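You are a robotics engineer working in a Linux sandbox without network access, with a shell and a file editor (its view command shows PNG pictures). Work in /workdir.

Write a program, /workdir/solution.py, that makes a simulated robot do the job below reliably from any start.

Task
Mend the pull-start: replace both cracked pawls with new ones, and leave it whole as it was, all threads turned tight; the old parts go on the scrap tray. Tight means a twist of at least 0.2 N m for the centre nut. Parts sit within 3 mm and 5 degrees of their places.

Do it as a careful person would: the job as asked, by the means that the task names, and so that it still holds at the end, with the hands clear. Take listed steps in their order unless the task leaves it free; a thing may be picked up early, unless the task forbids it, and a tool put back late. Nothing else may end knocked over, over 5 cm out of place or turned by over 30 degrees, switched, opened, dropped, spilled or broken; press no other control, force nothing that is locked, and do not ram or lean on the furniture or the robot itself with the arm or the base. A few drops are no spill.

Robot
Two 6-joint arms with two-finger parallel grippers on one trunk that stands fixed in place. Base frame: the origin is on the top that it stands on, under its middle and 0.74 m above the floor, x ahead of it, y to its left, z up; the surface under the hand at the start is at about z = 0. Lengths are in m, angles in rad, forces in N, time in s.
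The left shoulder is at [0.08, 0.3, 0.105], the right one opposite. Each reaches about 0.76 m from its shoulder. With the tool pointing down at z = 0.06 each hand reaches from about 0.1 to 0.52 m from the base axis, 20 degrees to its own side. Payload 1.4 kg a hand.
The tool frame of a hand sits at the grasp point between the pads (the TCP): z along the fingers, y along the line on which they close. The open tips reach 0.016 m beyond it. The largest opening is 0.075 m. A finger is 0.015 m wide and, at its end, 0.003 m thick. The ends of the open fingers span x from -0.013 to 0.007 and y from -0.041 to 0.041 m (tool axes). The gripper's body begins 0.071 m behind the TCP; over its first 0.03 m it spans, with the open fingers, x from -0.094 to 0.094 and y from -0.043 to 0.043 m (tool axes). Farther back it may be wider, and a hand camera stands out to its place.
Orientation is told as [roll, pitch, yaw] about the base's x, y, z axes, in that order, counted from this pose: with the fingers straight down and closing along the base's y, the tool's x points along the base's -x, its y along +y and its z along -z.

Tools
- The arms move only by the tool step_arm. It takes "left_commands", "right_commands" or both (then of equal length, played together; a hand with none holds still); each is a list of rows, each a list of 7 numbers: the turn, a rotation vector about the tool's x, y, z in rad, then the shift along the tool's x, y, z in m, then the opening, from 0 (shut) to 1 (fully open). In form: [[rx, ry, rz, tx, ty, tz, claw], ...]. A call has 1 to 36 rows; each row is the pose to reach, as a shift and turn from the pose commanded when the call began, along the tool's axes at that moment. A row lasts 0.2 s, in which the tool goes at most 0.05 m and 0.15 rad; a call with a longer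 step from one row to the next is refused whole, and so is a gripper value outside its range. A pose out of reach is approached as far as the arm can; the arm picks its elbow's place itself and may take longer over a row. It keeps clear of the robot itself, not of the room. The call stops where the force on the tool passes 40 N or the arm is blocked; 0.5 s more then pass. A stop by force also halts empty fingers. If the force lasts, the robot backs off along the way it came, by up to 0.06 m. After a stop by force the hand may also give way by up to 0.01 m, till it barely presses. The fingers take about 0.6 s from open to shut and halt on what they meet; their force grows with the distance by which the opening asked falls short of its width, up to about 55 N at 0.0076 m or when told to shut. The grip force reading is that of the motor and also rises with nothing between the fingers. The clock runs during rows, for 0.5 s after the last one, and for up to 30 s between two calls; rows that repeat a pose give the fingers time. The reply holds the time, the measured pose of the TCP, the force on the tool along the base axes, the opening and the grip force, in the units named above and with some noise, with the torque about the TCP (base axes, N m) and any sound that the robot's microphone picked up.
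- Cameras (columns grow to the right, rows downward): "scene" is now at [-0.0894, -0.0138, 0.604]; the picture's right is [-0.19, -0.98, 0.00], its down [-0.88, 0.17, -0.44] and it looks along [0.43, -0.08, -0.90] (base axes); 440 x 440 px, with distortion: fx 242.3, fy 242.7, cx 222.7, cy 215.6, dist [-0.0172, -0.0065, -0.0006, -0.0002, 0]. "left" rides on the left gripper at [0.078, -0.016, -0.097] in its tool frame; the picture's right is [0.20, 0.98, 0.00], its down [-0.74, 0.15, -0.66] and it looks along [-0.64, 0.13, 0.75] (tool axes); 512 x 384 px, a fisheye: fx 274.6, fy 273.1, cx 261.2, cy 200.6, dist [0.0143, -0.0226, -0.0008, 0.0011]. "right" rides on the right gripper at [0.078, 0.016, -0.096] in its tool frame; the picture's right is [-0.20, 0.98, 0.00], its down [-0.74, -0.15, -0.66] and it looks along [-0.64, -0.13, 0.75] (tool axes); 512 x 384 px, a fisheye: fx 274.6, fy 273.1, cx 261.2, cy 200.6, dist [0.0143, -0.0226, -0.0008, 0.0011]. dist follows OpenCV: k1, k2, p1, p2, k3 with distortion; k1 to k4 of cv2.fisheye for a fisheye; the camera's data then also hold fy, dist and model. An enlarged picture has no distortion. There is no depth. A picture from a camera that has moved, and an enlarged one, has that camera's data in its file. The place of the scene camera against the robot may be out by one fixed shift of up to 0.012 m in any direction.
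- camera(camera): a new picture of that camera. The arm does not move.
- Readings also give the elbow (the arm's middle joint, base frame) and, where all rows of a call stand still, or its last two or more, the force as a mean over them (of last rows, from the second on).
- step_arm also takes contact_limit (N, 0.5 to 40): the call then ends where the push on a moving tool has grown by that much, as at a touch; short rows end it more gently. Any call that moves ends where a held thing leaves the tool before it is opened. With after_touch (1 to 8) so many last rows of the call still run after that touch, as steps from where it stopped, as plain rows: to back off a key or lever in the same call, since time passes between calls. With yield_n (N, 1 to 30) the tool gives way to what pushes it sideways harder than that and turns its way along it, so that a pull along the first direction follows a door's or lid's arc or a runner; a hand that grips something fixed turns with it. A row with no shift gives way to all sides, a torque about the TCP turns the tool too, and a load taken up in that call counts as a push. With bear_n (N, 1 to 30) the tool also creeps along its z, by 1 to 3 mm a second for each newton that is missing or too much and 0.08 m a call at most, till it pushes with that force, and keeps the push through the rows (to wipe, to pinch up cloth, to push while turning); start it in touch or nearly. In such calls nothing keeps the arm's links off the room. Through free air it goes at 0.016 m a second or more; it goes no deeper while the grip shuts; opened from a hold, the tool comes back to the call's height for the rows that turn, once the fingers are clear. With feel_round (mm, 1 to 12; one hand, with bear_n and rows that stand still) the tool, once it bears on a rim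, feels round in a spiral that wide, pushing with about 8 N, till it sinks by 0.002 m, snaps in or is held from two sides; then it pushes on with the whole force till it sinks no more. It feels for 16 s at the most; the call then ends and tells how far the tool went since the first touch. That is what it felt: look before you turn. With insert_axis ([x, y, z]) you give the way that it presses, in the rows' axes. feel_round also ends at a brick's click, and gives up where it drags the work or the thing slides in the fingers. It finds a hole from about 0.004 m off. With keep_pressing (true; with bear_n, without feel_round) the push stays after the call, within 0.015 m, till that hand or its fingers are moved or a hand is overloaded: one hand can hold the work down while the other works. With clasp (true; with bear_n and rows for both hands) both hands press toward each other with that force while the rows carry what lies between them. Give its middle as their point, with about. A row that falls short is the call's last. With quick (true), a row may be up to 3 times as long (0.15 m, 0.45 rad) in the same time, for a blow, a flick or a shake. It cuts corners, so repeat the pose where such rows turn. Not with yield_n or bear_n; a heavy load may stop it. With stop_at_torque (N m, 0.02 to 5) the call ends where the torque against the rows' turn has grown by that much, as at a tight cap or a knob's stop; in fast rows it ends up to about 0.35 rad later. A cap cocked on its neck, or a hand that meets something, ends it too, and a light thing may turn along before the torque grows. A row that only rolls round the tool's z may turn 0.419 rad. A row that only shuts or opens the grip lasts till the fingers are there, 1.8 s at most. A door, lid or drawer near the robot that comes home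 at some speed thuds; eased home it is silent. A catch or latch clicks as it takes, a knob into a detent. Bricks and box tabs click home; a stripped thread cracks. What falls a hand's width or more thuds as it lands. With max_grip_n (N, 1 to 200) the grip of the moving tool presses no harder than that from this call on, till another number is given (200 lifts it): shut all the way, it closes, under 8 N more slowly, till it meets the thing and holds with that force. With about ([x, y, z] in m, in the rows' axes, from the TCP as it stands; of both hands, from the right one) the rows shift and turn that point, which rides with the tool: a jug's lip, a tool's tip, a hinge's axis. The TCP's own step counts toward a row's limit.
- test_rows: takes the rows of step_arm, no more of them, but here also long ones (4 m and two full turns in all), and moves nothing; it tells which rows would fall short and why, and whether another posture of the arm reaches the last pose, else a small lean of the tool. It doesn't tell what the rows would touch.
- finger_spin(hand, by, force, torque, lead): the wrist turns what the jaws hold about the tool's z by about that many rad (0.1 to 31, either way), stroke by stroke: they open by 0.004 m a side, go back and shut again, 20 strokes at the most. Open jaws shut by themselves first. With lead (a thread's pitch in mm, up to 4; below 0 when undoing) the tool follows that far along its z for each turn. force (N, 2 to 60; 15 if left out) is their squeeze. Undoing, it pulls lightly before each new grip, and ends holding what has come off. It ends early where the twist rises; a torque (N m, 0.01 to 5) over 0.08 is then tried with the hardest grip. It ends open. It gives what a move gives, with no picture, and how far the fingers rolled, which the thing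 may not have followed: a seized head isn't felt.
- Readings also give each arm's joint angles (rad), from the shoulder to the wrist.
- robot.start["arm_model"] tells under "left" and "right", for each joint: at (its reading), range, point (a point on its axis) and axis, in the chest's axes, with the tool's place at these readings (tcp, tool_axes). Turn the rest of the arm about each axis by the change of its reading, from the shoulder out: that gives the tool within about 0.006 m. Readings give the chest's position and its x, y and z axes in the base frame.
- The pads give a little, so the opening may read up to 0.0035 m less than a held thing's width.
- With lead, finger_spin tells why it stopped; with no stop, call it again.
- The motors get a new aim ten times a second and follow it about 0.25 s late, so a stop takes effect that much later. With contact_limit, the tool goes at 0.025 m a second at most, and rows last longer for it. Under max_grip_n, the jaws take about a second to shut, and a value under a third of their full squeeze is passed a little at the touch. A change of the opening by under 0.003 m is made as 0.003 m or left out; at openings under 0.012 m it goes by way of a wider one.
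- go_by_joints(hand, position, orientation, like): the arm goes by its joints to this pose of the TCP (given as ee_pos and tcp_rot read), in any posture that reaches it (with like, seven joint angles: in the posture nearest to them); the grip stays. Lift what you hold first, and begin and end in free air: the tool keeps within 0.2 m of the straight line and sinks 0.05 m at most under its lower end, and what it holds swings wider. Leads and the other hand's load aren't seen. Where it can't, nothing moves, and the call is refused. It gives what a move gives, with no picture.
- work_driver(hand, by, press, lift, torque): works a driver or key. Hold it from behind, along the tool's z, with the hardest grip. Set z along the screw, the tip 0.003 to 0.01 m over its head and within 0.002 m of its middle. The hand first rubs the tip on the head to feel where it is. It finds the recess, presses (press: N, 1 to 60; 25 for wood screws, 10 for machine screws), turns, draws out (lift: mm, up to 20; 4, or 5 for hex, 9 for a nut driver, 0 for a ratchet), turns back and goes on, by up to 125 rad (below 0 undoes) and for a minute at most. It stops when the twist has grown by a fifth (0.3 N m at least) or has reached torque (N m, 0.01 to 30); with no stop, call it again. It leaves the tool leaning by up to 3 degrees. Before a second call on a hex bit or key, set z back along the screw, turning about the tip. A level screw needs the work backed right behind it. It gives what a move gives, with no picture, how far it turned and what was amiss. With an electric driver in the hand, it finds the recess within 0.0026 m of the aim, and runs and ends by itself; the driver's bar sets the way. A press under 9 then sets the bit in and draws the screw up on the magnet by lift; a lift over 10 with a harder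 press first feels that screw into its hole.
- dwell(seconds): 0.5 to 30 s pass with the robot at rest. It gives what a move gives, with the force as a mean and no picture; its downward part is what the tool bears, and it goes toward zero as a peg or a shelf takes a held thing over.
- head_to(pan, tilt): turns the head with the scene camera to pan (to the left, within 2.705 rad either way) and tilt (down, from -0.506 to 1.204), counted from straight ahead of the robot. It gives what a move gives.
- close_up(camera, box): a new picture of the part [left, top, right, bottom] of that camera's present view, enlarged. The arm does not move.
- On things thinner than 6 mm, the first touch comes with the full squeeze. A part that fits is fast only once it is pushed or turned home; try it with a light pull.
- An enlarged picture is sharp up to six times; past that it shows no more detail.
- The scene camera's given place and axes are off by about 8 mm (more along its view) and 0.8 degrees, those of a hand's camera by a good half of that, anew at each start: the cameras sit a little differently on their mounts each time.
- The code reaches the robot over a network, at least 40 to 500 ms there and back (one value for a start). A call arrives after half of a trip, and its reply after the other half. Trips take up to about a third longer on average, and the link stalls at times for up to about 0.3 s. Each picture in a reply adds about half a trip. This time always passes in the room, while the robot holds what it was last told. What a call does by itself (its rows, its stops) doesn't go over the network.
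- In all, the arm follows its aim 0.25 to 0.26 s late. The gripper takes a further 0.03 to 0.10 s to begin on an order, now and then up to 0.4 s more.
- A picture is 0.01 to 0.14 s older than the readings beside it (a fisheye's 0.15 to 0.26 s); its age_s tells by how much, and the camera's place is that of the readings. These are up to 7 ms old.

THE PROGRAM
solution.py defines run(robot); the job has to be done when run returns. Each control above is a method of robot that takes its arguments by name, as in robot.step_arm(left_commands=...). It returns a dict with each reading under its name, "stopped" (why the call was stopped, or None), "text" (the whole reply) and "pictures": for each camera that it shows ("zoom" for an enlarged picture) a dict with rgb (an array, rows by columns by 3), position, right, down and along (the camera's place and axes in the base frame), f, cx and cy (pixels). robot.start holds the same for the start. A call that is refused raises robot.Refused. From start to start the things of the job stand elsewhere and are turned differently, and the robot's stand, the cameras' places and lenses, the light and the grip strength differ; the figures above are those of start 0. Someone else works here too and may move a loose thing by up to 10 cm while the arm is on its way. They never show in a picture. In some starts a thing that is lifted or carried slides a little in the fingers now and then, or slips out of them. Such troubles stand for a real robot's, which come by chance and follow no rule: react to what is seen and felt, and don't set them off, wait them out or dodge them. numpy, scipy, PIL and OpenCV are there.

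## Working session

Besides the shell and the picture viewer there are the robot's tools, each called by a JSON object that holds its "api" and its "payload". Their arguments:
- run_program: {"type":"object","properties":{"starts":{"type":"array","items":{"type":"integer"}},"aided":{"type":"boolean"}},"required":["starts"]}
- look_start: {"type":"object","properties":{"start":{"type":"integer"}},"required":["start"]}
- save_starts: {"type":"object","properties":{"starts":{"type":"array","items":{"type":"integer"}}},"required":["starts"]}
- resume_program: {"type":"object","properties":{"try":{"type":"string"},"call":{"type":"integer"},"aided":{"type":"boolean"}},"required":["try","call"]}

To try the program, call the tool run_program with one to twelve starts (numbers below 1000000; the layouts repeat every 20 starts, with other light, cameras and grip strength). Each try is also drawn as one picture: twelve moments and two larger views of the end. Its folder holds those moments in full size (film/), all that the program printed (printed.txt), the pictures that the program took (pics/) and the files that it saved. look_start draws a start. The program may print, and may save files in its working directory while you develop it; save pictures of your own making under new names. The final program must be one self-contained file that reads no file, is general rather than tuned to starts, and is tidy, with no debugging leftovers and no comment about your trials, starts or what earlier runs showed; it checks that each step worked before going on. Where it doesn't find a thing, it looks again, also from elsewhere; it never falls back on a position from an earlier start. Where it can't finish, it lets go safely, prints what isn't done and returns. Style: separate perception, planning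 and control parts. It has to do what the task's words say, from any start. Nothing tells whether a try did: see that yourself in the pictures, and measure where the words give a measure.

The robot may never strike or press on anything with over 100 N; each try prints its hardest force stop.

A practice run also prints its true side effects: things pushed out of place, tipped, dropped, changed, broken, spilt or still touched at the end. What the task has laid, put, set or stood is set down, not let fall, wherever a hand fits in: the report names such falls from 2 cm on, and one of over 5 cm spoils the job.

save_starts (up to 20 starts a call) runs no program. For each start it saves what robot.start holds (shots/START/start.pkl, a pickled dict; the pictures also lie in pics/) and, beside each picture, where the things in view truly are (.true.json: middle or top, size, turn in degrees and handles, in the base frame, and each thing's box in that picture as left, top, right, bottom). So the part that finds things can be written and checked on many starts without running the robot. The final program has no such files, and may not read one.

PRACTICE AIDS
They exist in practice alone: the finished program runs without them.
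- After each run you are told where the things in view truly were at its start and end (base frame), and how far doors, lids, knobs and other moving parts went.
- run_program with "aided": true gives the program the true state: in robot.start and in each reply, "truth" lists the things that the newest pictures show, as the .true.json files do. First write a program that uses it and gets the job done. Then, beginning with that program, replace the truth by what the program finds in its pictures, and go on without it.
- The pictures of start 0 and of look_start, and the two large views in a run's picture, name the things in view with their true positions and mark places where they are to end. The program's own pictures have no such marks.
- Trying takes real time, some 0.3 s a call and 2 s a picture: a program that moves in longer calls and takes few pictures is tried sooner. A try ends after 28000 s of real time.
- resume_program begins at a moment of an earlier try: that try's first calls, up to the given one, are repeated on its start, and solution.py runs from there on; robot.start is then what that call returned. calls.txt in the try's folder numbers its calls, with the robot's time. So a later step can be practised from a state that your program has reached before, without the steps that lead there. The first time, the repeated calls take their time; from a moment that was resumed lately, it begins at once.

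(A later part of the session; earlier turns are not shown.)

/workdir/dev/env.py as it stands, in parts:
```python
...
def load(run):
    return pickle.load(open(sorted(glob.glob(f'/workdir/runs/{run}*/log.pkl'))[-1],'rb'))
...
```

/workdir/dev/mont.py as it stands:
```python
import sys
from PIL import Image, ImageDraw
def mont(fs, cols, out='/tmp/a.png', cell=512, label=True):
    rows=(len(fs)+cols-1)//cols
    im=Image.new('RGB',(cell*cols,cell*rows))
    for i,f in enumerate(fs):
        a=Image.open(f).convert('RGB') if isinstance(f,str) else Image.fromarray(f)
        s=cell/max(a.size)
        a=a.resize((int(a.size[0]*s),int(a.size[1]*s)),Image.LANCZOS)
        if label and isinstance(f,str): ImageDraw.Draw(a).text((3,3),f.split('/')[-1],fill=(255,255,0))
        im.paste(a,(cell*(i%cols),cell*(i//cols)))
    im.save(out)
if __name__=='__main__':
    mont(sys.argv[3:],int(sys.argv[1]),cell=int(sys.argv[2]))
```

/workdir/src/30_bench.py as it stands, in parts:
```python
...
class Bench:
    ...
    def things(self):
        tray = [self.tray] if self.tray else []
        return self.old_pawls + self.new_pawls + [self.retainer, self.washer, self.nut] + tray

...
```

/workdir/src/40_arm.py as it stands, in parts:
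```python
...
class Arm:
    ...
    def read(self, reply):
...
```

{"api": "run_program", "payload": {"starts": [300,302,303,305,307,309,311,312,316,317], "aided": true}}

```text
start 300: the program ran to its end; ended at 602 s after 395 calls; force stops 0; side effects: recoil case was pushed out of place; picture: runs/031_start300/film.png
truly, at the start (base frame, m): white pawl middle [0.255, -0.03, 0.017], turned 138.0 degrees; white pawl middle [0.175, -0.058, 0.017], turned -99.0 degrees; pawl retainer middle [0.265, 0.1, 0.059], turned -90.0 degrees; friction washer middle [0.265, 0.1, 0.068], turned -90.0 degrees; centre nut middle [0.265, 0.1, 0.079], turned -90.0 degrees; cracked pawl middle [0.236, 0.086, 0.047], turned -105.0 degrees; cracked pawl middle [0.294, 0.114, 0.047], turned 75.0 degrees; scrap tray middle [0.405, -0.101, 0.024], turned -102.0 degrees; blue t-shirt middle [0.326, -0.417, 0.05], its own corners (two of the hem, then the upper outer ends) [[0.369, -0.318, 0.006], [0.35, -0.35, 0.005], [0.286, -0.32, 0.034], [0.301, -0.32, 0.008]], the middle of its top edge [0.305, -0.475, 0.082], 12% lying open; washing basket middle [0.32, -0.42, 0.045], turned 0.0 degrees; pull-start job board middle [0.3, 0.1, 0.005], turned -90.0 degrees; pull-start middle [0.291, 0.1, 0.046], turned -90.0 degrees; pull-start leaflet middle [0.576, 0.096, 0.133], turned -89.0 degrees
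truly, at the end (base frame, m): white pawl middle [0.279, 0.115, 0.047], turned 103.0 degrees; white pawl middle [0.242, 0.063, 0.047], turned -77.0 degrees; pawl retainer middle [0.26, 0.089, 0.059], turned -8.0 degrees; friction washer middle [0.26, 0.089, 0.068], turned 86.0 degrees; centre nut middle [0.26, 0.089, 0.086], turned 20.0 degrees; cracked pawl middle [0.409, -0.074, 0.021], turned 124.0 degrees; cracked pawl middle [0.396, -0.127, 0.021], turned -146.0 degrees; scrap tray middle [0.405, -0.101, 0.024], turned -102.0 degrees; blue t-shirt middle [0.326, -0.417, 0.05], its own corners (two of the hem, then the upper outer ends) [[0.369, -0.318, 0.006], [0.35, -0.35, 0.005], [0.286, -0.32, 0.034], [0.301, -0.32, 0.008]], the middle of its top edge [0.305, -0.475, 0.082], 12% lying open; washing basket middle [0.32, -0.42, 0.045], turned 0.0 degrees; pull-start job board middle [0.3, 0.1, 0.005], turned -90.0 degrees; pull-start middle [0.238, 0.076, 0.046], turned 118.0 degrees; pull-start leaflet middle [0.576, 0.096, 0.133], turned -89.0 degrees
The nut slipped out of the left hand.
The nut slipped out of the left hand.
The washer slipped out of the left hand.
The new pawl slipped out of the left hand.
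The new pawl slipped out of the left hand.
The retainer slipped out of the left hand.
The washer slipped out of the left hand.
The nut slipped out of the left hand.
Both pawls are replaced and the nut is tight.

start 302: the program ran to its end; ended at 829 s after 404 calls; force stops 0; side effects: none; picture: runs/031_start302/film.png
truly, at the start (base frame, m): white pawl middle [0.16, -0.026, 0.017], turned -49.0 degrees; white pawl middle [0.166, -0.073, 0.017], turned 176.0 degrees; pawl retainer middle [0.265, 0.15, 0.059], turned -90.0 degrees; friction washer middle [0.265, 0.15, 0.068], turned -90.0 degrees; centre nut middle [0.265, 0.15, 0.079], turned -90.0 degrees; cracked pawl middle [0.236, 0.136, 0.047], turned -105.0 degrees; cracked pawl middle [0.294, 0.164, 0.047], turned 75.0 degrees; scrap tray middle [0.382, -0.046, 0.024], turned 45.0 degrees; blue t-shirt middle [0.326, -0.367, 0.05], its own corners (two of the hem, then the upper outer ends) [[0.369, -0.268, 0.006], [0.35, -0.3, 0.005], [0.286, -0.27, 0.035], [0.301, -0.27, 0.008]], the middle of its top edge [0.304, -0.426, 0.082], 12% lying open; washing basket middle [0.32, -0.37, 0.045], turned 0.0 degrees; pull-start job board middle [0.3, 0.15, 0.005], turned -90.0 degrees; pull-start middle [0.291, 0.15, 0.046], turned -90.0 degrees; pull-start leaflet middle [0.584, 0.147, 0.133], turned -92.0 degrees
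truly, at the end (base frame, m): white pawl middle [0.294, 0.164, 0.047], turned 75.0 degrees; white pawl middle [0.236, 0.136, 0.047], turned -105.0 degrees; pawl retainer middle [0.266, 0.15, 0.059], turned -45.0 degrees; friction washer middle [0.266, 0.15, 0.068], turned -69.0 degrees; centre nut middle [0.265, 0.15, 0.086], turned 48.0 degrees; cracked pawl middle [0.399, -0.028, 0.021], turned -135.0 degrees; cracked pawl middle [0.364, -0.062, 0.021], turned 45.0 degrees; scrap tray middle [0.382, -0.046, 0.024], turned 45.0 degrees; blue t-shirt middle [0.326, -0.367, 0.05], its own corners (two of the hem, then the upper outer ends) [[0.369, -0.268, 0.006], [0.35, -0.3, 0.005], [0.286, -0.27, 0.034], [0.301, -0.27, 0.008]], the middle of its top edge [0.304, -0.426, 0.082], 12% lying open; washing basket middle [0.32, -0.37, 0.045], turned 0.0 degrees; pull-start middle [0.291, 0.15, 0.046], turned -90.0 degrees; pull-start job board middle [0.3, 0.15, 0.005], turned -90.0 degrees; pull-start leaflet middle [0.584, 0.147, 0.133], turned -92.0 degrees
The nut slipped out of the left hand.
The washer slipped out of the left hand.
The cracked pawl slipped out of the right hand.
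The cracked pawl slipped out of the left hand.
The new pawl slipped out of the left hand.
The new pawl slipped out of the left hand.
The retainer slipped out of the left hand.
Both pawls are replaced and the nut is tight.

start 303: the program ran to its end; ended at 856 s after 380 calls; force stops 0; side effects: none; picture: runs/031_start303/film.png
truly, at the start (base frame, m): white pawl middle [0.308, -0.179, 0.017], turned -21.0 degrees; white pawl middle [0.211, -0.153, 0.017], turned 78.0 degrees; pawl retainer middle [0.315, 0.05, 0.059], turned -90.0 degrees; friction washer middle [0.315, 0.05, 0.068], turned -90.0 degrees; centre nut middle [0.315, 0.05, 0.079], turned -90.0 degrees; cracked pawl middle [0.286, 0.036, 0.047], turned -105.0 degrees; cracked pawl middle [0.344, 0.064, 0.047], turned 75.0 degrees; scrap tray middle [0.411, -0.147, 0.024], turned 95.0 degrees; blue t-shirt middle [0.376, -0.467, 0.05], its own corners (two of the hem, then the upper outer ends) [[0.419, -0.368, 0.006], [0.4, -0.4, 0.005], [0.336, -0.37, 0.034], [0.351, -0.37, 0.008]], the middle of its top edge [0.355, -0.525, 0.082], 12% lying open; washing basket middle [0.37, -0.47, 0.045], turned 0.0 degrees; pull-start middle [0.341, 0.05, 0.046], turned -90.0 degrees; pull-start job board middle [0.35, 0.05, 0.005], turned -90.0 degrees; pull-start leaflet middle [0.638, 0.019, 0.133], turned -90.0 degrees
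truly, at the end (base frame, m): white pawl middle [0.344, 0.064, 0.047], turned 75.0 degrees; white pawl middle [0.286, 0.037, 0.047], turned -105.0 degrees; pawl retainer middle [0.315, 0.051, 0.059], turned -30.0 degrees; friction washer middle [0.322, 0.076, 0.059], turned -44.0 degrees; centre nut middle [0.321, 0.244, 0.018], turned -22.0 degrees; cracked pawl middle [0.414, -0.171, 0.021], turned -175.0 degrees; cracked pawl middle [0.409, -0.123, 0.021], turned 95.0 degrees; scrap tray middle [0.411, -0.147, 0.024], turned 95.0 degrees; blue t-shirt middle [0.376, -0.467, 0.05], its own corners (two of the hem, then the upper outer ends) [[0.419, -0.368, 0.006], [0.4, -0.4, 0.005], [0.336, -0.37, 0.034], [0.351, -0.37, 0.008]], the middle of its top edge [0.355, -0.525, 0.082], 12% lying open; washing basket middle [0.37, -0.47, 0.045], turned 0.0 degrees; pull-start middle [0.341, 0.051, 0.046], turned -90.0 degrees; pull-start job board middle [0.35, 0.05, 0.005], turned -90.0 degrees; pull-start leaflet middle [0.638, 0.019, 0.133], turned -90.0 degrees
The washer slipped out of the left hand.
The retainer slipped out of the left hand.
The retainer slipped out of the left hand.
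The washer slipped out of the left hand.
Could not fit the washer: the washer is not to be found where a hand can take it.
Not done: fit the washer; start the nut; run the nut down; tighten the nut.

start 305: the program ran to its end; ended at 584 s after 330 calls; force stops 0; side effects: none; picture: runs/031_start305/film.png
truly, at the start (base frame, m): white pawl middle [0.241, -0.171, 0.017], turned -127.0 degrees; white pawl middle [0.28, -0.134, 0.017], turned -90.0 degrees; pawl retainer middle [0.265, 0.05, 0.059], turned -90.0 degrees; centre nut middle [0.265, 0.05, 0.079], turned -90.0 degrees; cracked pawl middle [0.236, 0.036, 0.047], turned -105.0 degrees; cracked pawl middle [0.294, 0.064, 0.047], turned 75.0 degrees; scrap tray middle [0.375, -0.155, 0.024], turned -90.0 degrees; blue t-shirt middle [0.326, -0.467, 0.05], its own corners (two of the hem, then the upper outer ends) [[0.369, -0.368, 0.006], [0.35, -0.4, 0.005], [0.286, -0.37, 0.034], [0.301, -0.37, 0.008]], the middle of its top edge [0.305, -0.525, 0.082], 12% lying open; washing basket middle [0.32, -0.47, 0.045], turned 0.0 degrees; pull-start job board middle [0.3, 0.05, 0.005], turned -90.0 degrees; pull-start middle [0.291, 0.05, 0.046], turned -90.0 degrees; pull-start leaflet middle [0.58, 0.049, 0.133], turned -91.0 degrees
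truly, at the end (base frame, m): white pawl middle [0.293, 0.064, 0.047], turned 75.0 degrees; white pawl middle [0.236, 0.037, 0.047], turned -105.0 degrees; pawl retainer middle [0.264, 0.05, 0.059], turned -90.0 degrees; friction washer middle [0.264, 0.05, 0.068], turned -91.0 degrees; centre nut middle [0.264, 0.05, 0.086], turned -116.0 degrees; cracked pawl middle [0.375, -0.129, 0.021], turned -135.0 degrees; cracked pawl middle [0.377, -0.179, 0.021], turned 0.0 degrees; scrap tray middle [0.375, -0.155, 0.024], turned -90.0 degrees; blue t-shirt middle [0.326, -0.467, 0.05], its own corners (two of the hem, then the upper outer ends) [[0.369, -0.368, 0.006], [0.35, -0.4, 0.005], [0.286, -0.37, 0.034], [0.301, -0.37, 0.008]], the middle of its top edge [0.305, -0.525, 0.082], 12% lying open; washing basket middle [0.32, -0.47, 0.045], turned 0.0 degrees; pull-start middle [0.29, 0.051, 0.046], turned -90.0 degrees; pull-start job board middle [0.3, 0.05, 0.005], turned -90.0 degrees; pull-start leaflet middle [0.58, 0.049, 0.133], turned -91.0 degrees
The nut slipped out of the left hand.
The cracked pawl slipped out of the right hand.
The new pawl slipped out of the right hand.
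Both pawls are replaced and the nut is tight.

start 307: the program ran to its end; ended at 1265 s after 565 calls; force stops 0; side effects: none; picture: runs/031_start307/film.png
truly, at the start (base frame, m): white pawl middle [0.132, -0.112, 0.012], turned 172.0 degrees; white pawl middle [0.179, -0.073, 0.017], turned 10.0 degrees; pawl retainer middle [0.265, 0.1, 0.059], turned -90.0 degrees; centre nut middle [0.265, 0.1, 0.079], turned -90.0 degrees; cracked pawl middle [0.236, 0.086, 0.047], turned -105.0 degrees; cracked pawl middle [0.294, 0.114, 0.047], turned 75.0 degrees; scrap tray middle [0.356, -0.103, 0.024], turned -66.0 degrees; blue t-shirt middle [0.326, -0.417, 0.05], its own corners (two of the hem, then the upper outer ends) [[0.369, -0.318, 0.006], [0.35, -0.35, 0.005], [0.286, -0.32, 0.034], [0.301, -0.32, 0.008]], the middle of its top edge [0.305, -0.475, 0.082], 12% lying open; washing basket middle [0.32, -0.42, 0.045], turned 0.0 degrees; pull-start job board middle [0.3, 0.1, 0.005], turned -90.0 degrees; pull-start middle [0.291, 0.1, 0.046], turned -90.0 degrees; pull-start leaflet middle [0.578, 0.094, 0.133], turned -93.0 degrees
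truly, at the end (base frame, m): white pawl middle [0.236, 0.087, 0.047], turned -105.0 degrees; white pawl middle [0.293, 0.115, 0.047], turned 75.0 degrees; pawl retainer middle [0.264, 0.101, 0.059], turned -31.0 degrees; friction washer middle [0.264, 0.101, 0.068], turned -44.0 degrees; centre nut middle [0.264, 0.101, 0.086], turned 47.0 degrees; cracked pawl middle [0.367, -0.124, 0.021], turned -155.0 degrees; cracked pawl middle [0.347, -0.081, 0.021], turned 114.0 degrees; scrap tray middle [0.356, -0.103, 0.024], turned -66.0 degrees; blue t-shirt middle [0.326, -0.417, 0.05], its own corners (two of the hem, then the upper outer ends) [[0.369, -0.318, 0.006], [0.35, -0.35, 0.005], [0.286, -0.32, 0.034], [0.301, -0.32, 0.008]], the middle of its top edge [0.305, -0.475, 0.082], 12% lying open; washing basket middle [0.32, -0.42, 0.045], turned 0.0 degrees; pull-start middle [0.29, 0.101, 0.046], turned -90.0 degrees; pull-start job board middle [0.3, 0.1, 0.005], turned -90.0 degrees; pull-start leaflet middle [0.578, 0.094, 0.133], turned -93.0 degrees
The nut slipped out of the left hand.
The washer slipped out of the left hand.
The cracked pawl slipped out of the left hand.
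The new pawl slipped out of the left hand.
The retainer slipped out of the left hand.
The washer slipped out of the left hand.
The nut slipped out of the left hand.
Both pawls are replaced and the nut is tight.

start 309: the program ran to its end; ended at 737 s after 427 calls; force stops 0; side effects: none; picture: runs/031_start309/film.png
truly, at the start (base frame, m): white pawl middle [0.299, -0.076, 0.017], turned -77.0 degrees; white pawl middle [0.184, -0.105, 0.013], turned -2.0 degrees; pawl retainer middle [0.315, 0.1, 0.059], turned -90.0 degrees; friction washer middle [0.315, 0.1, 0.068], turned -90.0 degrees; centre nut middle [0.315, 0.1, 0.079], turned -90.0 degrees; cracked pawl middle [0.286, 0.086, 0.047], turned -105.0 degrees; cracked pawl middle [0.344, 0.114, 0.047], turned 75.0 degrees; scrap tray middle [0.461, -0.087, 0.024], turned -95.0 degrees; blue t-shirt middle [0.376, -0.417, 0.05], its own corners (two of the hem, then the upper outer ends) [[0.419, -0.318, 0.006], [0.4, -0.35, 0.005], [0.336, -0.32, 0.034], [0.351, -0.32, 0.008]], the middle of its top edge [0.355, -0.475, 0.082], 12% lying open; washing basket middle [0.37, -0.42, 0.045], turned 0.0 degrees; pull-start middle [0.341, 0.1, 0.046], turned -90.0 degrees; pull-start job board middle [0.35, 0.1, 0.005], turned -90.0 degrees; pull-start leaflet middle [0.63, 0.1, 0.133], turned -90.0 degrees
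truly, at the end (base frame, m): white pawl middle [0.345, 0.113, 0.047], turned 74.0 degrees; white pawl middle [0.288, 0.085, 0.047], turned -104.0 degrees; pawl retainer middle [0.316, 0.099, 0.059], turned -34.0 degrees; friction washer middle [0.315, 0.099, 0.068], turned -45.0 degrees; centre nut middle [0.316, 0.099, 0.086], turned -25.0 degrees; cracked pawl middle [0.462, -0.061, 0.021], turned -140.0 degrees; cracked pawl middle [0.457, -0.111, 0.021], turned 130.0 degrees; scrap tray middle [0.461, -0.087, 0.024], turned -95.0 degrees; blue t-shirt middle [0.376, -0.417, 0.05], its own corners (two of the hem, then the upper outer ends) [[0.419, -0.318, 0.006], [0.4, -0.35, 0.005], [0.336, -0.32, 0.034], [0.351, -0.32, 0.008]], the middle of its top edge [0.355, -0.475, 0.082], 12% lying open; washing basket middle [0.37, -0.42, 0.045], turned 0.0 degrees; pull-start middle [0.342, 0.099, 0.046], turned -90.0 degrees; pull-start job board middle [0.35, 0.1, 0.005], turned -90.0 degrees; pull-start leaflet middle [0.63, 0.1, 0.133], turned -90.0 degrees
The retainer slipped out of the left hand.
The cracked pawl slipped out of the right hand.
The retainer slipped out of the left hand.
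The washer slipped out of the left hand.
The nut slipped out of the left hand.
Both pawls are replaced and the nut is tight.

start 311: the program ran to its end; ended at 557 s after 357 calls; force stops 0; side effects: none; picture: runs/031_start311/film.png
truly, at the start (base frame, m): white pawl middle [0.151, -0.099, 0.017], turned -76.0 degrees; white pawl middle [0.235, -0.103, 0.017], turned -39.0 degrees; pawl retainer middle [0.265, 0.1, 0.059], turned -90.0 degrees; centre nut middle [0.265, 0.1, 0.079], turned -90.0 degrees; cracked pawl middle [0.236, 0.086, 0.047], turned -105.0 degrees; cracked pawl middle [0.294, 0.114, 0.047], turned 75.0 degrees; scrap tray middle [0.411, -0.118, 0.024], turned -106.0 degrees; blue t-shirt middle [0.326, -0.417, 0.05], its own corners (two of the hem, then the upper outer ends) [[0.369, -0.318, 0.006], [0.35, -0.35, 0.005], [0.286, -0.32, 0.034], [0.301, -0.32, 0.008]], the middle of its top edge [0.305, -0.475, 0.082], 12% lying open; washing basket middle [0.32, -0.42, 0.045], turned 0.0 degrees; pull-start job board middle [0.3, 0.1, 0.005], turned -90.0 degrees; pull-start middle [0.291, 0.1, 0.046], turned -90.0 degrees; pull-start leaflet middle [0.58, 0.1, 0.133], turned -90.0 degrees
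truly, at the end (base frame, m): white pawl middle [0.235, 0.086, 0.047], turned -105.0 degrees; white pawl middle [0.293, 0.114, 0.047], turned 74.0 degrees; pawl retainer middle [0.264, 0.1, 0.059], turned -50.0 degrees; friction washer middle [0.264, 0.101, 0.068], turned -37.0 degrees; centre nut middle [0.264, 0.1, 0.086], turned 3.0 degrees; cracked pawl middle [0.419, -0.093, 0.021], turned -151.0 degrees; cracked pawl middle [0.405, -0.142, 0.021], turned -106.0 degrees; scrap tray middle [0.411, -0.118, 0.024], turned -106.0 degrees; blue t-shirt middle [0.326, -0.417, 0.05], its own corners (two of the hem, then the upper outer ends) [[0.369, -0.318, 0.006], [0.35, -0.35, 0.005], [0.286, -0.32, 0.034], [0.301, -0.32, 0.008]], the middle of its top edge [0.305, -0.475, 0.082], 12% lying open; washing basket middle [0.32, -0.42, 0.045], turned 0.0 degrees; pull-start middle [0.29, 0.1, 0.046], turned -90.0 degrees; pull-start job board middle [0.3, 0.1, 0.005], turned -90.0 degrees; pull-start leaflet middle [0.58, 0.1, 0.133], turned -90.0 degrees
The nut slipped out of the left hand.
The washer slipped out of the left hand.
The cracked pawl slipped out of the left hand.
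The new pawl slipped out of the left hand.
The retainer slipped out of the left hand.
Both pawls are replaced and the nut is tight.

start 312: the program ran to its end; ended at 963 s after 335 calls; force stops 0; side effects: none; picture: runs/031_start312/film.png
truly, at the start (base frame, m): white pawl middle [0.221, -0.083, 0.017], turned 48.0 degrees; white pawl middle [0.325, -0.046, 0.017], turned 97.0 degrees; pawl retainer middle [0.315, 0.15, 0.059], turned -90.0 degrees; friction washer middle [0.315, 0.15, 0.068], turned -90.0 degrees; centre nut middle [0.315, 0.15, 0.079], turned -90.0 degrees; cracked pawl middle [0.286, 0.136, 0.047], turned -105.0 degrees; cracked pawl middle [0.344, 0.164, 0.047], turned 75.0 degrees; scrap tray middle [0.425, -0.055, 0.024], turned -90.0 degrees; blue t-shirt middle [0.376, -0.367, 0.049], its own corners (two of the hem, then the upper outer ends) [[0.419, -0.268, 0.006], [0.4, -0.3, 0.005], [0.336, -0.27, 0.035], [0.351, -0.27, 0.008]], the middle of its top edge [0.354, -0.426, 0.082], 12% lying open; washing basket middle [0.37, -0.37, 0.045], turned 0.0 degrees; pull-start middle [0.341, 0.15, 0.046], turned -90.0 degrees; pull-start job board middle [0.35, 0.15, 0.005], turned -90.0 degrees; pull-start leaflet middle [0.633, 0.134, 0.133], turned -92.0 degrees
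truly, at the end (base frame, m): white pawl middle [0.221, -0.083, 0.017], turned 48.0 degrees; white pawl middle [0.325, -0.046, 0.017], turned 97.0 degrees; pawl retainer middle [0.412, 0.23, 0.017], turned -88.0 degrees; friction washer middle [0.381, 0.344, 0.014], turned -30.0 degrees; centre nut middle [0.321, 0.345, 0.018], turned -164.0 degrees; cracked pawl middle [0.285, 0.137, 0.047], turned -105.0 degrees; cracked pawl middle [0.343, 0.165, 0.047], turned 74.0 degrees; scrap tray middle [0.425, -0.055, 0.024], turned -90.0 degrees; blue t-shirt middle [0.376, -0.367, 0.05], its own corners (two of the hem, then the upper outer ends) [[0.419, -0.268, 0.006], [0.4, -0.3, 0.005], [0.336, -0.27, 0.034], [0.351, -0.27, 0.008]], the middle of its top edge [0.354, -0.426, 0.082], 12% lying open; washing basket middle [0.37, -0.37, 0.045], turned 0.0 degrees; pull-start middle [0.34, 0.151, 0.046], turned -90.0 degrees; pull-start job board middle [0.35, 0.15, 0.005], turned -90.0 degrees; pull-start leaflet middle [0.633, 0.134, 0.133], turned -92.0 degrees
The retainer slipped out of the left hand.
Could not take the retainer off: after several tries, a thing is not to be seen.
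Not done: take the retainer off; scrap the first cracked pawl; scrap the second cracked pawl; fit the first new pawl; fit the second new pawl; fit the retainer; fit the washer; start the nut; run the nut down; tighten the nut.

start 316: the program ran to its end; ended at 595 s after 363 calls; force stops 0; side effects: none; picture: runs/031_start316/film.png
truly, at the start (base frame, m): white pawl middle [0.204, -0.075, 0.017], turned 26.0 degrees; white pawl middle [0.062, -0.088, 0.006], turned -65.0 degrees; pawl retainer middle [0.265, 0.1, 0.059], turned -90.0 degrees; centre nut middle [0.265, 0.1, 0.079], turned -90.0 degrees; cracked pawl middle [0.236, 0.086, 0.047], turned -105.0 degrees; cracked pawl middle [0.294, 0.114, 0.047], turned 75.0 degrees; scrap tray middle [0.375, -0.105, 0.024], turned -90.0 degrees; blue t-shirt middle [0.326, -0.417, 0.05], its own corners (two of the hem, then the upper outer ends) [[0.369, -0.318, 0.006], [0.35, -0.35, 0.005], [0.286, -0.32, 0.034], [0.301, -0.32, 0.008]], the middle of its top edge [0.305, -0.475, 0.082], 12% lying open; washing basket middle [0.32, -0.42, 0.045], turned 0.0 degrees; pull-start job board middle [0.3, 0.1, 0.005], turned -90.0 degrees; pull-start middle [0.291, 0.1, 0.046], turned -90.0 degrees; pull-start leaflet middle [0.575, 0.069, 0.133], turned -88.0 degrees
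truly, at the end (base frame, m): white pawl middle [0.294, 0.114, 0.047], turned 74.0 degrees; white pawl middle [0.236, 0.086, 0.047], turned -104.0 degrees; pawl retainer middle [0.264, 0.101, 0.059], turned -34.0 degrees; friction washer middle [0.264, 0.101, 0.068], turned -91.0 degrees; centre nut middle [0.265, 0.1, 0.086], turned -145.0 degrees; cracked pawl middle [0.373, -0.081, 0.021], turned -135.0 degrees; cracked pawl middle [0.375, -0.127, 0.021], turned 45.0 degrees; scrap tray middle [0.375, -0.105, 0.024], turned -90.0 degrees; blue t-shirt middle [0.326, -0.417, 0.05], its own corners (two of the hem, then the upper outer ends) [[0.369, -0.318, 0.006], [0.35, -0.35, 0.005], [0.286, -0.32, 0.034], [0.301, -0.32, 0.008]], the middle of its top edge [0.305, -0.475, 0.082], 12% lying open; washing basket middle [0.32, -0.42, 0.045], turned 0.0 degrees; pull-start middle [0.291, 0.1, 0.046], turned -90.0 degrees; pull-start job board middle [0.3, 0.1, 0.005], turned -90.0 degrees; pull-start leaflet middle [0.575, 0.069, 0.133], turned -88.0 degrees
The cracked pawl slipped out of the left hand.
The new pawl slipped out of the left hand.
The retainer slipped out of the left hand.
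The nut slipped out of the left hand.
Both pawls are replaced and the nut is tight.

start 317: the program ran to its end; ended at 831 s after 415 calls; force stops 0; side effects: none; picture: runs/031_start317/film.png
truly, at the start (base frame, m): white pawl middle [0.117, -0.009, 0.006], turned 71.0 degrees; white pawl middle [0.212, -0.189, 0.017], turned 65.0 degrees; pawl retainer middle [0.315, 0.05, 0.059], turned -90.0 degrees; friction washer middle [0.315, 0.05, 0.068], turned -90.0 degrees; centre nut middle [0.315, 0.05, 0.079], turned -90.0 degrees; cracked pawl middle [0.286, 0.036, 0.047], turned -105.0 degrees; cracked pawl middle [0.344, 0.064, 0.047], turned 75.0 degrees; scrap tray middle [0.439, -0.14, 0.024], turned -37.0 degrees; blue t-shirt middle [0.376, -0.467, 0.05], its own corners (two of the hem, then the upper outer ends) [[0.419, -0.368, 0.006], [0.4, -0.4, 0.005], [0.336, -0.37, 0.034], [0.351, -0.37, 0.008]], the middle of its top edge [0.355, -0.525, 0.082], 12% lying open; washing basket middle [0.37, -0.47, 0.045], turned 0.0 degrees; pull-start middle [0.341, 0.05, 0.046], turned -90.0 degrees; pull-start job board middle [0.35, 0.05, 0.005], turned -90.0 degrees; pull-start leaflet middle [0.634, 0.05, 0.133], turned -91.0 degrees
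truly, at the end (base frame, m): white pawl middle [0.286, 0.035, 0.047], turned -105.0 degrees; white pawl middle [0.344, 0.064, 0.047], turned 75.0 degrees; pawl retainer middle [0.314, 0.049, 0.059], turned -132.0 degrees; friction washer middle [0.315, 0.049, 0.068], turned -62.0 degrees; centre nut middle [0.315, 0.05, 0.086], turned -19.0 degrees; cracked pawl middle [0.459, -0.157, 0.021], turned -173.0 degrees; cracked pawl middle [0.421, -0.126, 0.021], turned -82.0 degrees; scrap tray middle [0.439, -0.14, 0.024], turned -37.0 degrees; blue t-shirt middle [0.376, -0.467, 0.05], its own corners (two of the hem, then the upper outer ends) [[0.419, -0.368, 0.006], [0.4, -0.4, 0.005], [0.336, -0.37, 0.034], [0.351, -0.37, 0.008]], the middle of its top edge [0.355, -0.525, 0.082], 12% lying open; washing basket middle [0.37, -0.47, 0.045], turned 0.0 degrees; pull-start middle [0.341, 0.05, 0.046], turned -90.0 degrees; pull-start job board middle [0.35, 0.05, 0.005], turned -90.0 degrees; pull-start leaflet middle [0.634, 0.05, 0.133], turned -91.0 degrees
The retainer slipped out of the left hand.
The cracked pawl slipped out of the right hand.
The cracked pawl slipped out of the left hand.
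The retainer slipped out of the left hand.
The washer slipped out of the left hand.
Both pawls are replaced and the nut is tight.
```

```bash
cd /workdir; cat > dev/story.py <<'EOF'
"""story.py RUN FROM TO [names]: notes interleaved with the truth of some things."""
exec(open('/workdir/dev/env.py').read())
L=load(sys.argv[1])['log']; a,b=int(sys.argv[2]),int(sys.argv[3]); names=sys.argv[4:]; step=-1; last={}
for e in L:
    if e['kind']=='note':
        t=e['text']
        if t.startswith('== STEP'): step=int(t.split()[2])
        if a<=step<=b and not t.startswith(('rim','fingers','      merits','   floor','   home','   spin','   lower')): print(t[:140])
    if e['kind']=='truth' and a<=step<=b:
        for t in e['truth']:
            if any(t['name'].endswith(n) for n in names):
                s=np.r_[np.array(t['centre'])*1000,t['yaw']*(t['name']=='pull-start'),t.get('tilt') or 0]
                if t['name'] not in last or np.abs(s-last[t['name']]).max()>3: last[t['name']]=s; print('        TRUE',e['call'],t['name'],s)
EOF
python3 dev/story.py 031_start300 0 11 pull-start | grep -n "TRUE\|STEP\|DROP\|survey.*True" | head -40
```

```text
1:== STEP 0 find the parts call 0 t 0 00:56:10
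2:        TRUE 1 pull-start [291. 100.  46. -90.   0.]
6:== STEP 1 undo the centre nut call 10 t 5.2 00:56:22
34:survey [ 0.02 -0.54 -0.56] True
38:        TRUE 107 pull-start [238.  76.  46. 118.   0.]
41:== STEP 2 set the nut aside call 112 t 165.8 01:02:58
42:DROP nut 6 [256.16 225.73  63.98]
57:== STEP 3 take the washer off call 143 t 221.3 01:04:52
61:DROP washer 5 [284.3  213.81  66.27]
65:== STEP 4 take the retainer off call 161 t 244.8 01:05:31
71:== STEP 5 scrap the first cracked pawl call 174 t 266.1 01:06:09
78:== STEP 6 scrap the second cracked pawl call 191 t 289.5 01:06:57
86:== STEP 7 fit the first new pawl call 221 t 335.8 01:08:22
90:DROP new pawl 4 [211.48  29.04  62.85]
92:survey [ 0.01 -0.41  1.32] True
100:== STEP 8 fit the second new pawl call 257 t 388.0 01:09:58
104:DROP new pawl 3 [255.52  25.04  92.57]
106:survey [ 0.07 -0.34  0.13] True
114:== STEP 9 fit the retainer call 292 t 440.5 01:11:34
118:DROP retainer 4 [311.72 173.54  62.47]
128:== STEP 10 fit the washer call 328 t 490.7 01:13:01
132:DROP washer 5 [286.22 196.35  48.32]
142:== STEP 11 start the nut call 365 t 548.1 01:14:34
146:DROP nut 5 [241.77 211.08  50.71]
```

```bash
cd /workdir; python3 dev/story.py 031_start312 4 4 retainer | head -60; echo; python3 dev/story.py 031_start303 10 10 washer | head -70
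```

```text
== STEP 4 take the retainer off call 108 t 161.3 01:05:13
leg retainer left 0.29 True [  0.   0. -45.] [ 60.   406.51 274.88  11.  ]
        TRUE 109 pawl retainer [314. 151.  59.  -0.   0.]
locate retainer [ 0.19  0.37 -0.    0.93 -0.06 -0.49] 0.94 0
grip retainer 23.0 [-0.2  -0.06 -0.04 -0.61  1.   -0.01]
        TRUE 114 pawl retainer [314. 152.  97.  -0.   0.]
        TRUE 116 pawl retainer [412. 230.  17.  -0. 180.]
DROP retainer 4 [384.02 245.33  53.33]
LOST retainer
survey [-0.38 -1.18 -0.76] False
scan scene retainer fit_resting [  0.18   0.06   0.22 414.07 223.08  11.03] 0.39
   tumbled retainer 0.55 4 [421.51 225.97   4.25]
   tumbled retainer 0.58 4 [418.95 224.76   7.7 ]
scan scene retainer fit_tumbled [  3.18  -2.38   0.   419.   224.83   6.5 ] 0.58
   tumbled retainer 0.41 37 [248.49 128.73  69.43]
   tumbled retainer 0.5 81 [322.55 190.1   44.01]
   tumbled retainer 0.51 80 [329.7  193.14  35.26]
scan scene retainer fit_tumbled [-68.37  41.34   0.   329.08 192.13  35.05] 0.51
   tumbled retainer 0.34 75 [320.57  88.14  53.02]
   tumbled retainer 0.28 5 [284.52 115.05  34.31]
   tumbled retainer 0.22 6 [355.34 482.57  11.83]
   tumbled retainer 0.2 62 [390.65 459.69  15.69]
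   tumbled retainer 0.23 20 [462.13 471.37  26.36]
   tumbled retainer 0.44 37 [252.81 129.18  61.56]
   tumbled retainer 0.47 36 [253.58 116.06  62.59]
scan scene retainer fit_tumbled [-15.68  32.8    0.   252.93 115.75  61.62] 0.47
   tumbled retainer 0.36 83 [286.42  87.28  47.65]
   tumbled retainer 0.31 55 [294.37 191.45  43.67]
   tumbled retainer 0.24 33 [ 62.32 223.62  -8.12]
   tumbled retainer 0.32 56 [214.24 100.94   4.43]
   tumbled retainer 0.25 13 [ 92.68 374.42   1.59]
   tumbled retainer 0.23 19 [162.63 287.1   -0.67]
   tumbled retainer 0.23 40 [156.78 393.36   0.76]
   tumbled retainer 0.19 44 [204.92 465.89   5.18]
   tumbled retainer 0.0 0 [412.58 -39.73  31.47]
   tumbled retainer 0.5 39 [344.58 -49.85 -16.85]
   tumbled retainer 0.6 40 [346.2  -50.13 -18.65]
scan scene retainer fit_tumbled [ -8.85  39.07   0.   345.45 -50.3  -19.57] 0.6
   tumbled retainer 0.0 0 [410.52 -86.31  34.39]
   tumbled retainer 0.0 0 [402.12 -40.43  19.07]
   tumbled retainer 0.3 34 [216.12 -99.83  -5.47]
   tumbled retainer 0.32 34 [231.41 -50.51  13.48]
   tumbled retainer 0.6 76 [222.61 -83.94  25.66]
   tumbled retainer 0.56 76 [222.94 -84.01  25.07]
scan scene retainer fit_tumbled [ 41.21  63.72   0.   221.96 -83.37  24.77] 0.56
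   tumbled retainer 0.24 39 [223.87 -23.52  28.32]
   tumbled retainer 0.2 79 [ 204.66 -189.23   12.49]
leg retainer left 0.18 False [ -3.97 -30.15 -14.65] [-45.   272.6  -10.63  11.  ]
locate retainer [ 10.13 -38.77  -3.56   4.9  -12.   -27.73] 0.0 0
   tumbled retainer 0.22 29 [314.23 -56.5    4.58]
   tumbled retainer 0.31 27 [309.54 -42.67  29.72]
LOST retainer
survey [-0.39 -1.18 -0.76] False
scan scene retainer fit_resting [  0.03   0.05   0.22 414.22 222.66  10.97] 0.44
   tumbled retainer 0.57 4 [421.72 226.1    4.  ]
   tumbled retainer 0.57 4 [419.17 224.91   7.51]
scan scene retainer fit_tumbled [  3.34  -2.5    0.   419.22 224.98   6.31] 0.57
   tumbled retainer 0.45 37 [248.91 128.08  68.34]
   tumbled retainer 0.5 37 [239.35 112.78  86.8 ]
scan scene retainer fit_tumbled [-14.05  34.07   0.   238.68 112.51  85.84] 0.5

== STEP 10 fit the washer call 294 t 502.1 01:13:04
leg washer left 0.23 True [ -3.93  -9.48 -44.88] [ -0.1  319.55  51.84  65.  ]
        TRUE 295 friction washer [365. 193.  14.  -0.   0.]
locate washer [ 0.   -0.28 -0.    1.34  1.66  0.21] 1.0 0
grip washer 25.8 [-0.06 -0.07  0.35 -0.58  0.51  0.34]
        TRUE 301 friction washer [322.  76.  59.  -0.   0.]
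DROP washer 9 [317.74  51.65  90.59]
LOST washer
survey [-0.17 -0.61 -0.57] True
scan scene washer fit_resting [  0.01  -0.16  -0.37 337.71  78.93  41.16] 0.52
   tumbled washer 0.86 0 [325.73  76.2   59.24]
   tumbled washer 0.88 179 [325.6   76.27  59.5 ]
scan scene washer fit_tumbled [ -0.03  -0.66   0.   325.64  76.27  56.  ] 0.88
   tumbled washer 0.32 90 [358.97  77.47  31.84]
   tumbled washer 0.0 0 [410.69  74.76  31.27]
   tumbled washer 0.0 0 [421.51  30.68  18.97]
   tumbled washer 0.0 0 [312.01 143.03  13.77]
   tumbled washer 0.0 0 [277.21 -16.12  -3.93]
   tumbled washer 0.0 0 [265.94 116.97  15.7 ]
   tumbled washer 0.0 0 [312.42 143.26  13.09]
   tumbled washer 0.0 0 [310.41 -35.59  13.62]
   tumbled washer 0.0 0 [307.96  -4.89  44.42]
   tumbled washer 0.0 0 [315.24 238.04  35.56]
   tumbled washer 0.38 6 [ 395.77 -108.63   10.53]
   tumbled washer 0.31 0 [ 392.15 -155.88   20.29]
   tumbled washer 0.4 17 [ 392.67 -189.35   22.23]
   tumbled washer 0.39 7 [ 392.7  -107.61   15.02]
   tumbled washer 0.43 44 [ 382.91 -132.09   10.21]
   tumbled washer 0.3 12 [ 376.01 -136.46   10.09]
scan scene washer fit_tumbled [   1.95   11.52    0.    375.31 -136.34    6.66] 0.3
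   tumbled washer 0.0 0 [315.46 238.35  35.03]
   tumbled washer 0.0 0 [ 184.03 -294.26    7.36]
LOST washer
survey [-0.15 -0.4  -0.52] True
scan scene washer fit_resting [  0.01  -0.17  -0.37 337.81  78.98  41.16] 0.5
   tumbled washer 0.86 0 [326.3   76.33  58.66]
   tumbled washer 0.87 1 [325.25  76.2   60.11]
scan scene washer fit_tumbled [ -0.05  -0.6    0.   325.29  76.2   56.61] 0.87
   tumbled washer 0.35 90 [356.29  77.    35.34]
   tumbled washer 0.0 0 [423.97  30.4   15.52]
   tumbled washer 0.0 0 [410.03  74.68  31.99]
   tumbled washer 0.0 0 [364.    23.45  37.31]
   tumbled washer 0.0 0 [264.57 -11.39  16.93]
   tumbled washer 0.0 0 [265.39 116.83  16.66]
   tumbled washer 0.0 0 [312.48 143.29  13.13]
   tumbled washer 0.0 0 [307.26 -35.27  12.91]
   tumbled washer 0.0 0 [264.54  77.81  39.83]
   tumbled washer 0.0 0 [314.38 237.49  36.82]
   tumbled washer 0.59 77 [388.48 -94.68   6.29]
   tumbled washer 0.45 13 [ 393.75 -105.66   -4.92]
scan scene washer fit_tumbled [  -5.42  -11.75    0.    394.46 -105.99   -8.33] 0.45
   tumbled washer 0.32 26 [ 397.93 -156.94   22.01]
   tumbled washer 0.33 17 [ 399.68 -189.66   19.15]
   tumbled washer 0.52 39 [ 378.36 -127.24   14.08]
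   tumbled washer 0.38 43 [ 371.96 -122.38   23.23]
scan scene washer fit_tumbled [   0.22   42.6     0.    369.6  -122.36   20.65] 0.38
   tumbled washer 0.36 22 [ 404.44 -204.54    9.84]
   tumbled washer 0.0 0 [315.59 238.43  34.96]
   tumbled washer 0.0 0 [ 184.49 -226.43    7.55]
   tumbled washer 0.0 0 [ 204.52 -183.48   16.07]
LOST washer
survey [-0.17 -0.61 -0.57] True
scan scene washer fit_resting [  0.01  -0.16  -0.37 337.7   78.93  41.16] 0.51
   tumbled washer 0.86 0 [325.74  76.19  59.23]
   tumbled washer 0.88 1 [325.31  76.2   59.87]
scan scene washer fit_tumbled [ -0.05  -0.63   0.   325.35  76.2   56.37] 0.88
   tumbled washer 0.38 40 [358.86  74.49  34.56]
   tumbled washer 0.0 0 [312.01 143.04  13.75]
   tumbled washer 0.0 0 [423.53  76.7   16.01]
   tumbled washer 0.0 0 [362.98  23.    38.05]Exception ignored on flushing sys.stdout:
BrokenPipeError: [Errno 32] Broken pipe
```

```bash
cd /workdir; ls; ls src; wc -l src/*; ls runs | tail -15; cat runs/031_start300/notes.txt | head -60
```

```text
dev
exp
pics
runs
shots
solution.py
src
start0
10_geometry.py
20_view.py
25_outlines.py
30_bench.py
40_arm.py
50_eyes.py
60_planner.py
70_handler.py
80_nut.py
90_job.py
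   132 src/10_geometry.py
   234 src/20_view.py
   321 src/25_outlines.py
   191 src/30_bench.py
   318 src/40_arm.py
   336 src/50_eyes.py
   237 src/60_planner.py
   311 src/70_handler.py
   198 src/80_nut.py
    96 src/90_job.py
  2374 total
030_start312
030_start314
030_start316
030_start317
030_start319
031_start300
031_start302
031_start303
031_start305
031_start307
031_start309
031_start311
031_start312
031_start316
031_start317
== STEP 0 find the parts call 0 t 0 00:56:10
scan scene scrap tray fit_resting [ -1.37  -1.12  78.77 395.93 -93.75  10.88] 0.92
scan scene new pawl fit_resting [  0.12  -0.14 -98.7  166.43 -52.36  11.02] 0.93
scan scene new pawl fit_resting [ -0.22  -0.   138.17 246.95 -24.43  11.03] 0.85
== STEP 1 undo the centre nut call 10 t 5.2 00:56:22
survey [-0.   -0.01 -0.01] False
fingers left [ 0.24  0.14 -0.12 -3.41  0.88  9.26] 1.0
fingers left [ 0.05  0.12 -0.12 -0.01  0.09 -0.22] 0.92
rim left 58.0 163 0.92 [ 1.6  -4.25  0.58  9.41  0.16 -6.8 ]
rim left 12.0 216 1.0 [ 0.54  0.69  0.04  3.73 -2.04  5.21]
rim left 7.1 220 1.0 [ 0.18 -1.06  0.13  1.29  1.69 -0.66]
rim left 3.9 222 1.0 [-0.31 -0.28  0.09  1.03  0.07  0.76]
rim left 2.2 209 1.0 [-0.2  -0.08  0.07 -0.26 -0.06  0.44]
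   nut at [-0.18  0.28  0.34  0.22 71.58] 72.0 0.98 housing [0. 0. 0.]
rim left 1.6 202 1.0 [ 0.13 -0.03  0.09 -0.25 -0.69  0.17]
   nut at [-0.16  0.16 -0.02  0.64 71.28] 71.79 0.93 housing [0. 0. 0.]
   home 1 [-0.19  0.2   0.03  0.44  0.81 -0.67]
roll -115 115 True at 115 F [2.8 2.4 8. ] M [-0.01 -0.18 -0.03] 26.0 None
   spin 203 203 -0.0
rim left 11.7 203 1.0 [-0.04 -0.07  0.17 -0.08  0.36  0.41]
   nut at [-0.11  0.2   0.25  0.19 72.25] 72.08 0.98 housing [ 0.17 -0.01  0.43]
   home 0 [ 0.32 -0.09  0.03 -0.69 -0.84  0.54]
roll -115 115 True at 115 F [1.9 0.9 6.8] M [-0.06 -0.19 -0.05] 26.8 None
   spin 203 203 -0.0
rim left 11.6 203 1.0 [-0.11 -0.07 -0.   -0.37  0.   -0.04]
   nut at [-0.09  0.18  0.38  0.04 73.31] 72.96 0.98 housing [0.17 0.37 0.69]
   home 0 [ 0.1  -0.07  0.11 -0.65  0.1   0.82]
roll -115 115 True at 115 F [3.  1.6 6.6] M [-0.03 -0.16 -0.05] 26.8 None
   spin 202 202 -0.0
rim left 11.6 202 1.0 [-0.02  0.02  0.11  0.21 -0.34  0.28]
   nut at [-0.12  0.15  0.28  0.17 73.88] 73.93 0.96 housing [0.29 0.27 0.31]
   home 0 [ 0.16 -0.25 -0.03 -0.42  0.85  1.06]
roll -115 115 True at 115 F [2.2 2.5 8. ] M [ 0.04 -0.07 -0.04] 26.0 None
   spin 202 202 0.0
rim left 11.5 202 1.0 [ 0.01 -0.05 -0.15  0.1   0.03 -0.02]
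   nut at [-0.13  0.12  0.15  0.31 74.81] 74.7 0.98 housing [0.13 0.22 0.3 ]
   home 1 [ 0.01 -0.01  0.05  0.44  0.01 -0.62]
roll -115 115 True at 115 F [2.9 1.  7.1] M [-0.01 -0.09 -0.05] 27.2 None
   spin 204 204 0.0
rim left 11.4 204 1.0 [-0.05 -0.05 -0.13 -0.09  0.09  0.15]
   nut at [-0.16  0.17  0.31  0.31 75.57] 75.56 0.99 housing [0.01 0.31 0.49]
   home 1 [-0.01 -0.06 -0.06  0.23 -0.93  0.99]
roll -115 115 True at 115 F [3.  1.4 6.4] M [ 0.   -0.13 -0.05] 26.0 None
   spin 203 203 -0.0
rim left 11.4 203 1.0 [-0.02 -0.01  0.31  0.21 -0.32  0.26]
   nut at [-0.14  0.12  0.29  0.3  76.23] 76.36 0.98 housing [0.32 0.23 0.14]
   home 0 [ 0.15 -0.07  0.3  -1.09  0.57  0.79]
roll -115 115 True at 115 F [2.3 0.1 8.8] M [ 0.   -0.12 -0.06] 26.4 None
   spin 205 205 -0.0
rim left 11.4 205 1.0 [-0.05 -0.03 -0.03  0.09  0.16  0.08]
   nut at [-0.08  0.14  0.29  0.25 77.08] 77.09 0.97 housing [0.29 0.1  0.33]
   home 3 [ 0.05 -0.02  0.11 -0.13 -0.04 -0.14]
roll -115 115 True at 115 F [2.6 1.9 6.4] M [-0.04 -0.12 -0.07] 26.8 None
   spin 203 203 0.0
rim left 11.3 203 1.0 [ 0.01 -0.04 -0.08  0.44 -0.52  0.13]
   nut at [-0.14  0.14  0.31  0.25 77.92] 77.89 1.0 housing [ 0.21 -0.07 -0.31]
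   home 1 [-0.04 -0.03  0.37 -0.98 -0.31  0.8 ]
roll -115 115 True at 115 F [1.2 1.6 6.8] M [ 0.02 -0.19 -0.06] 26.0 None
   spin 205 205 0.0
rim left 11.3 205 1.0 [ 0.01 -0.02  0.08 -0.65  0.19  0.11]
```

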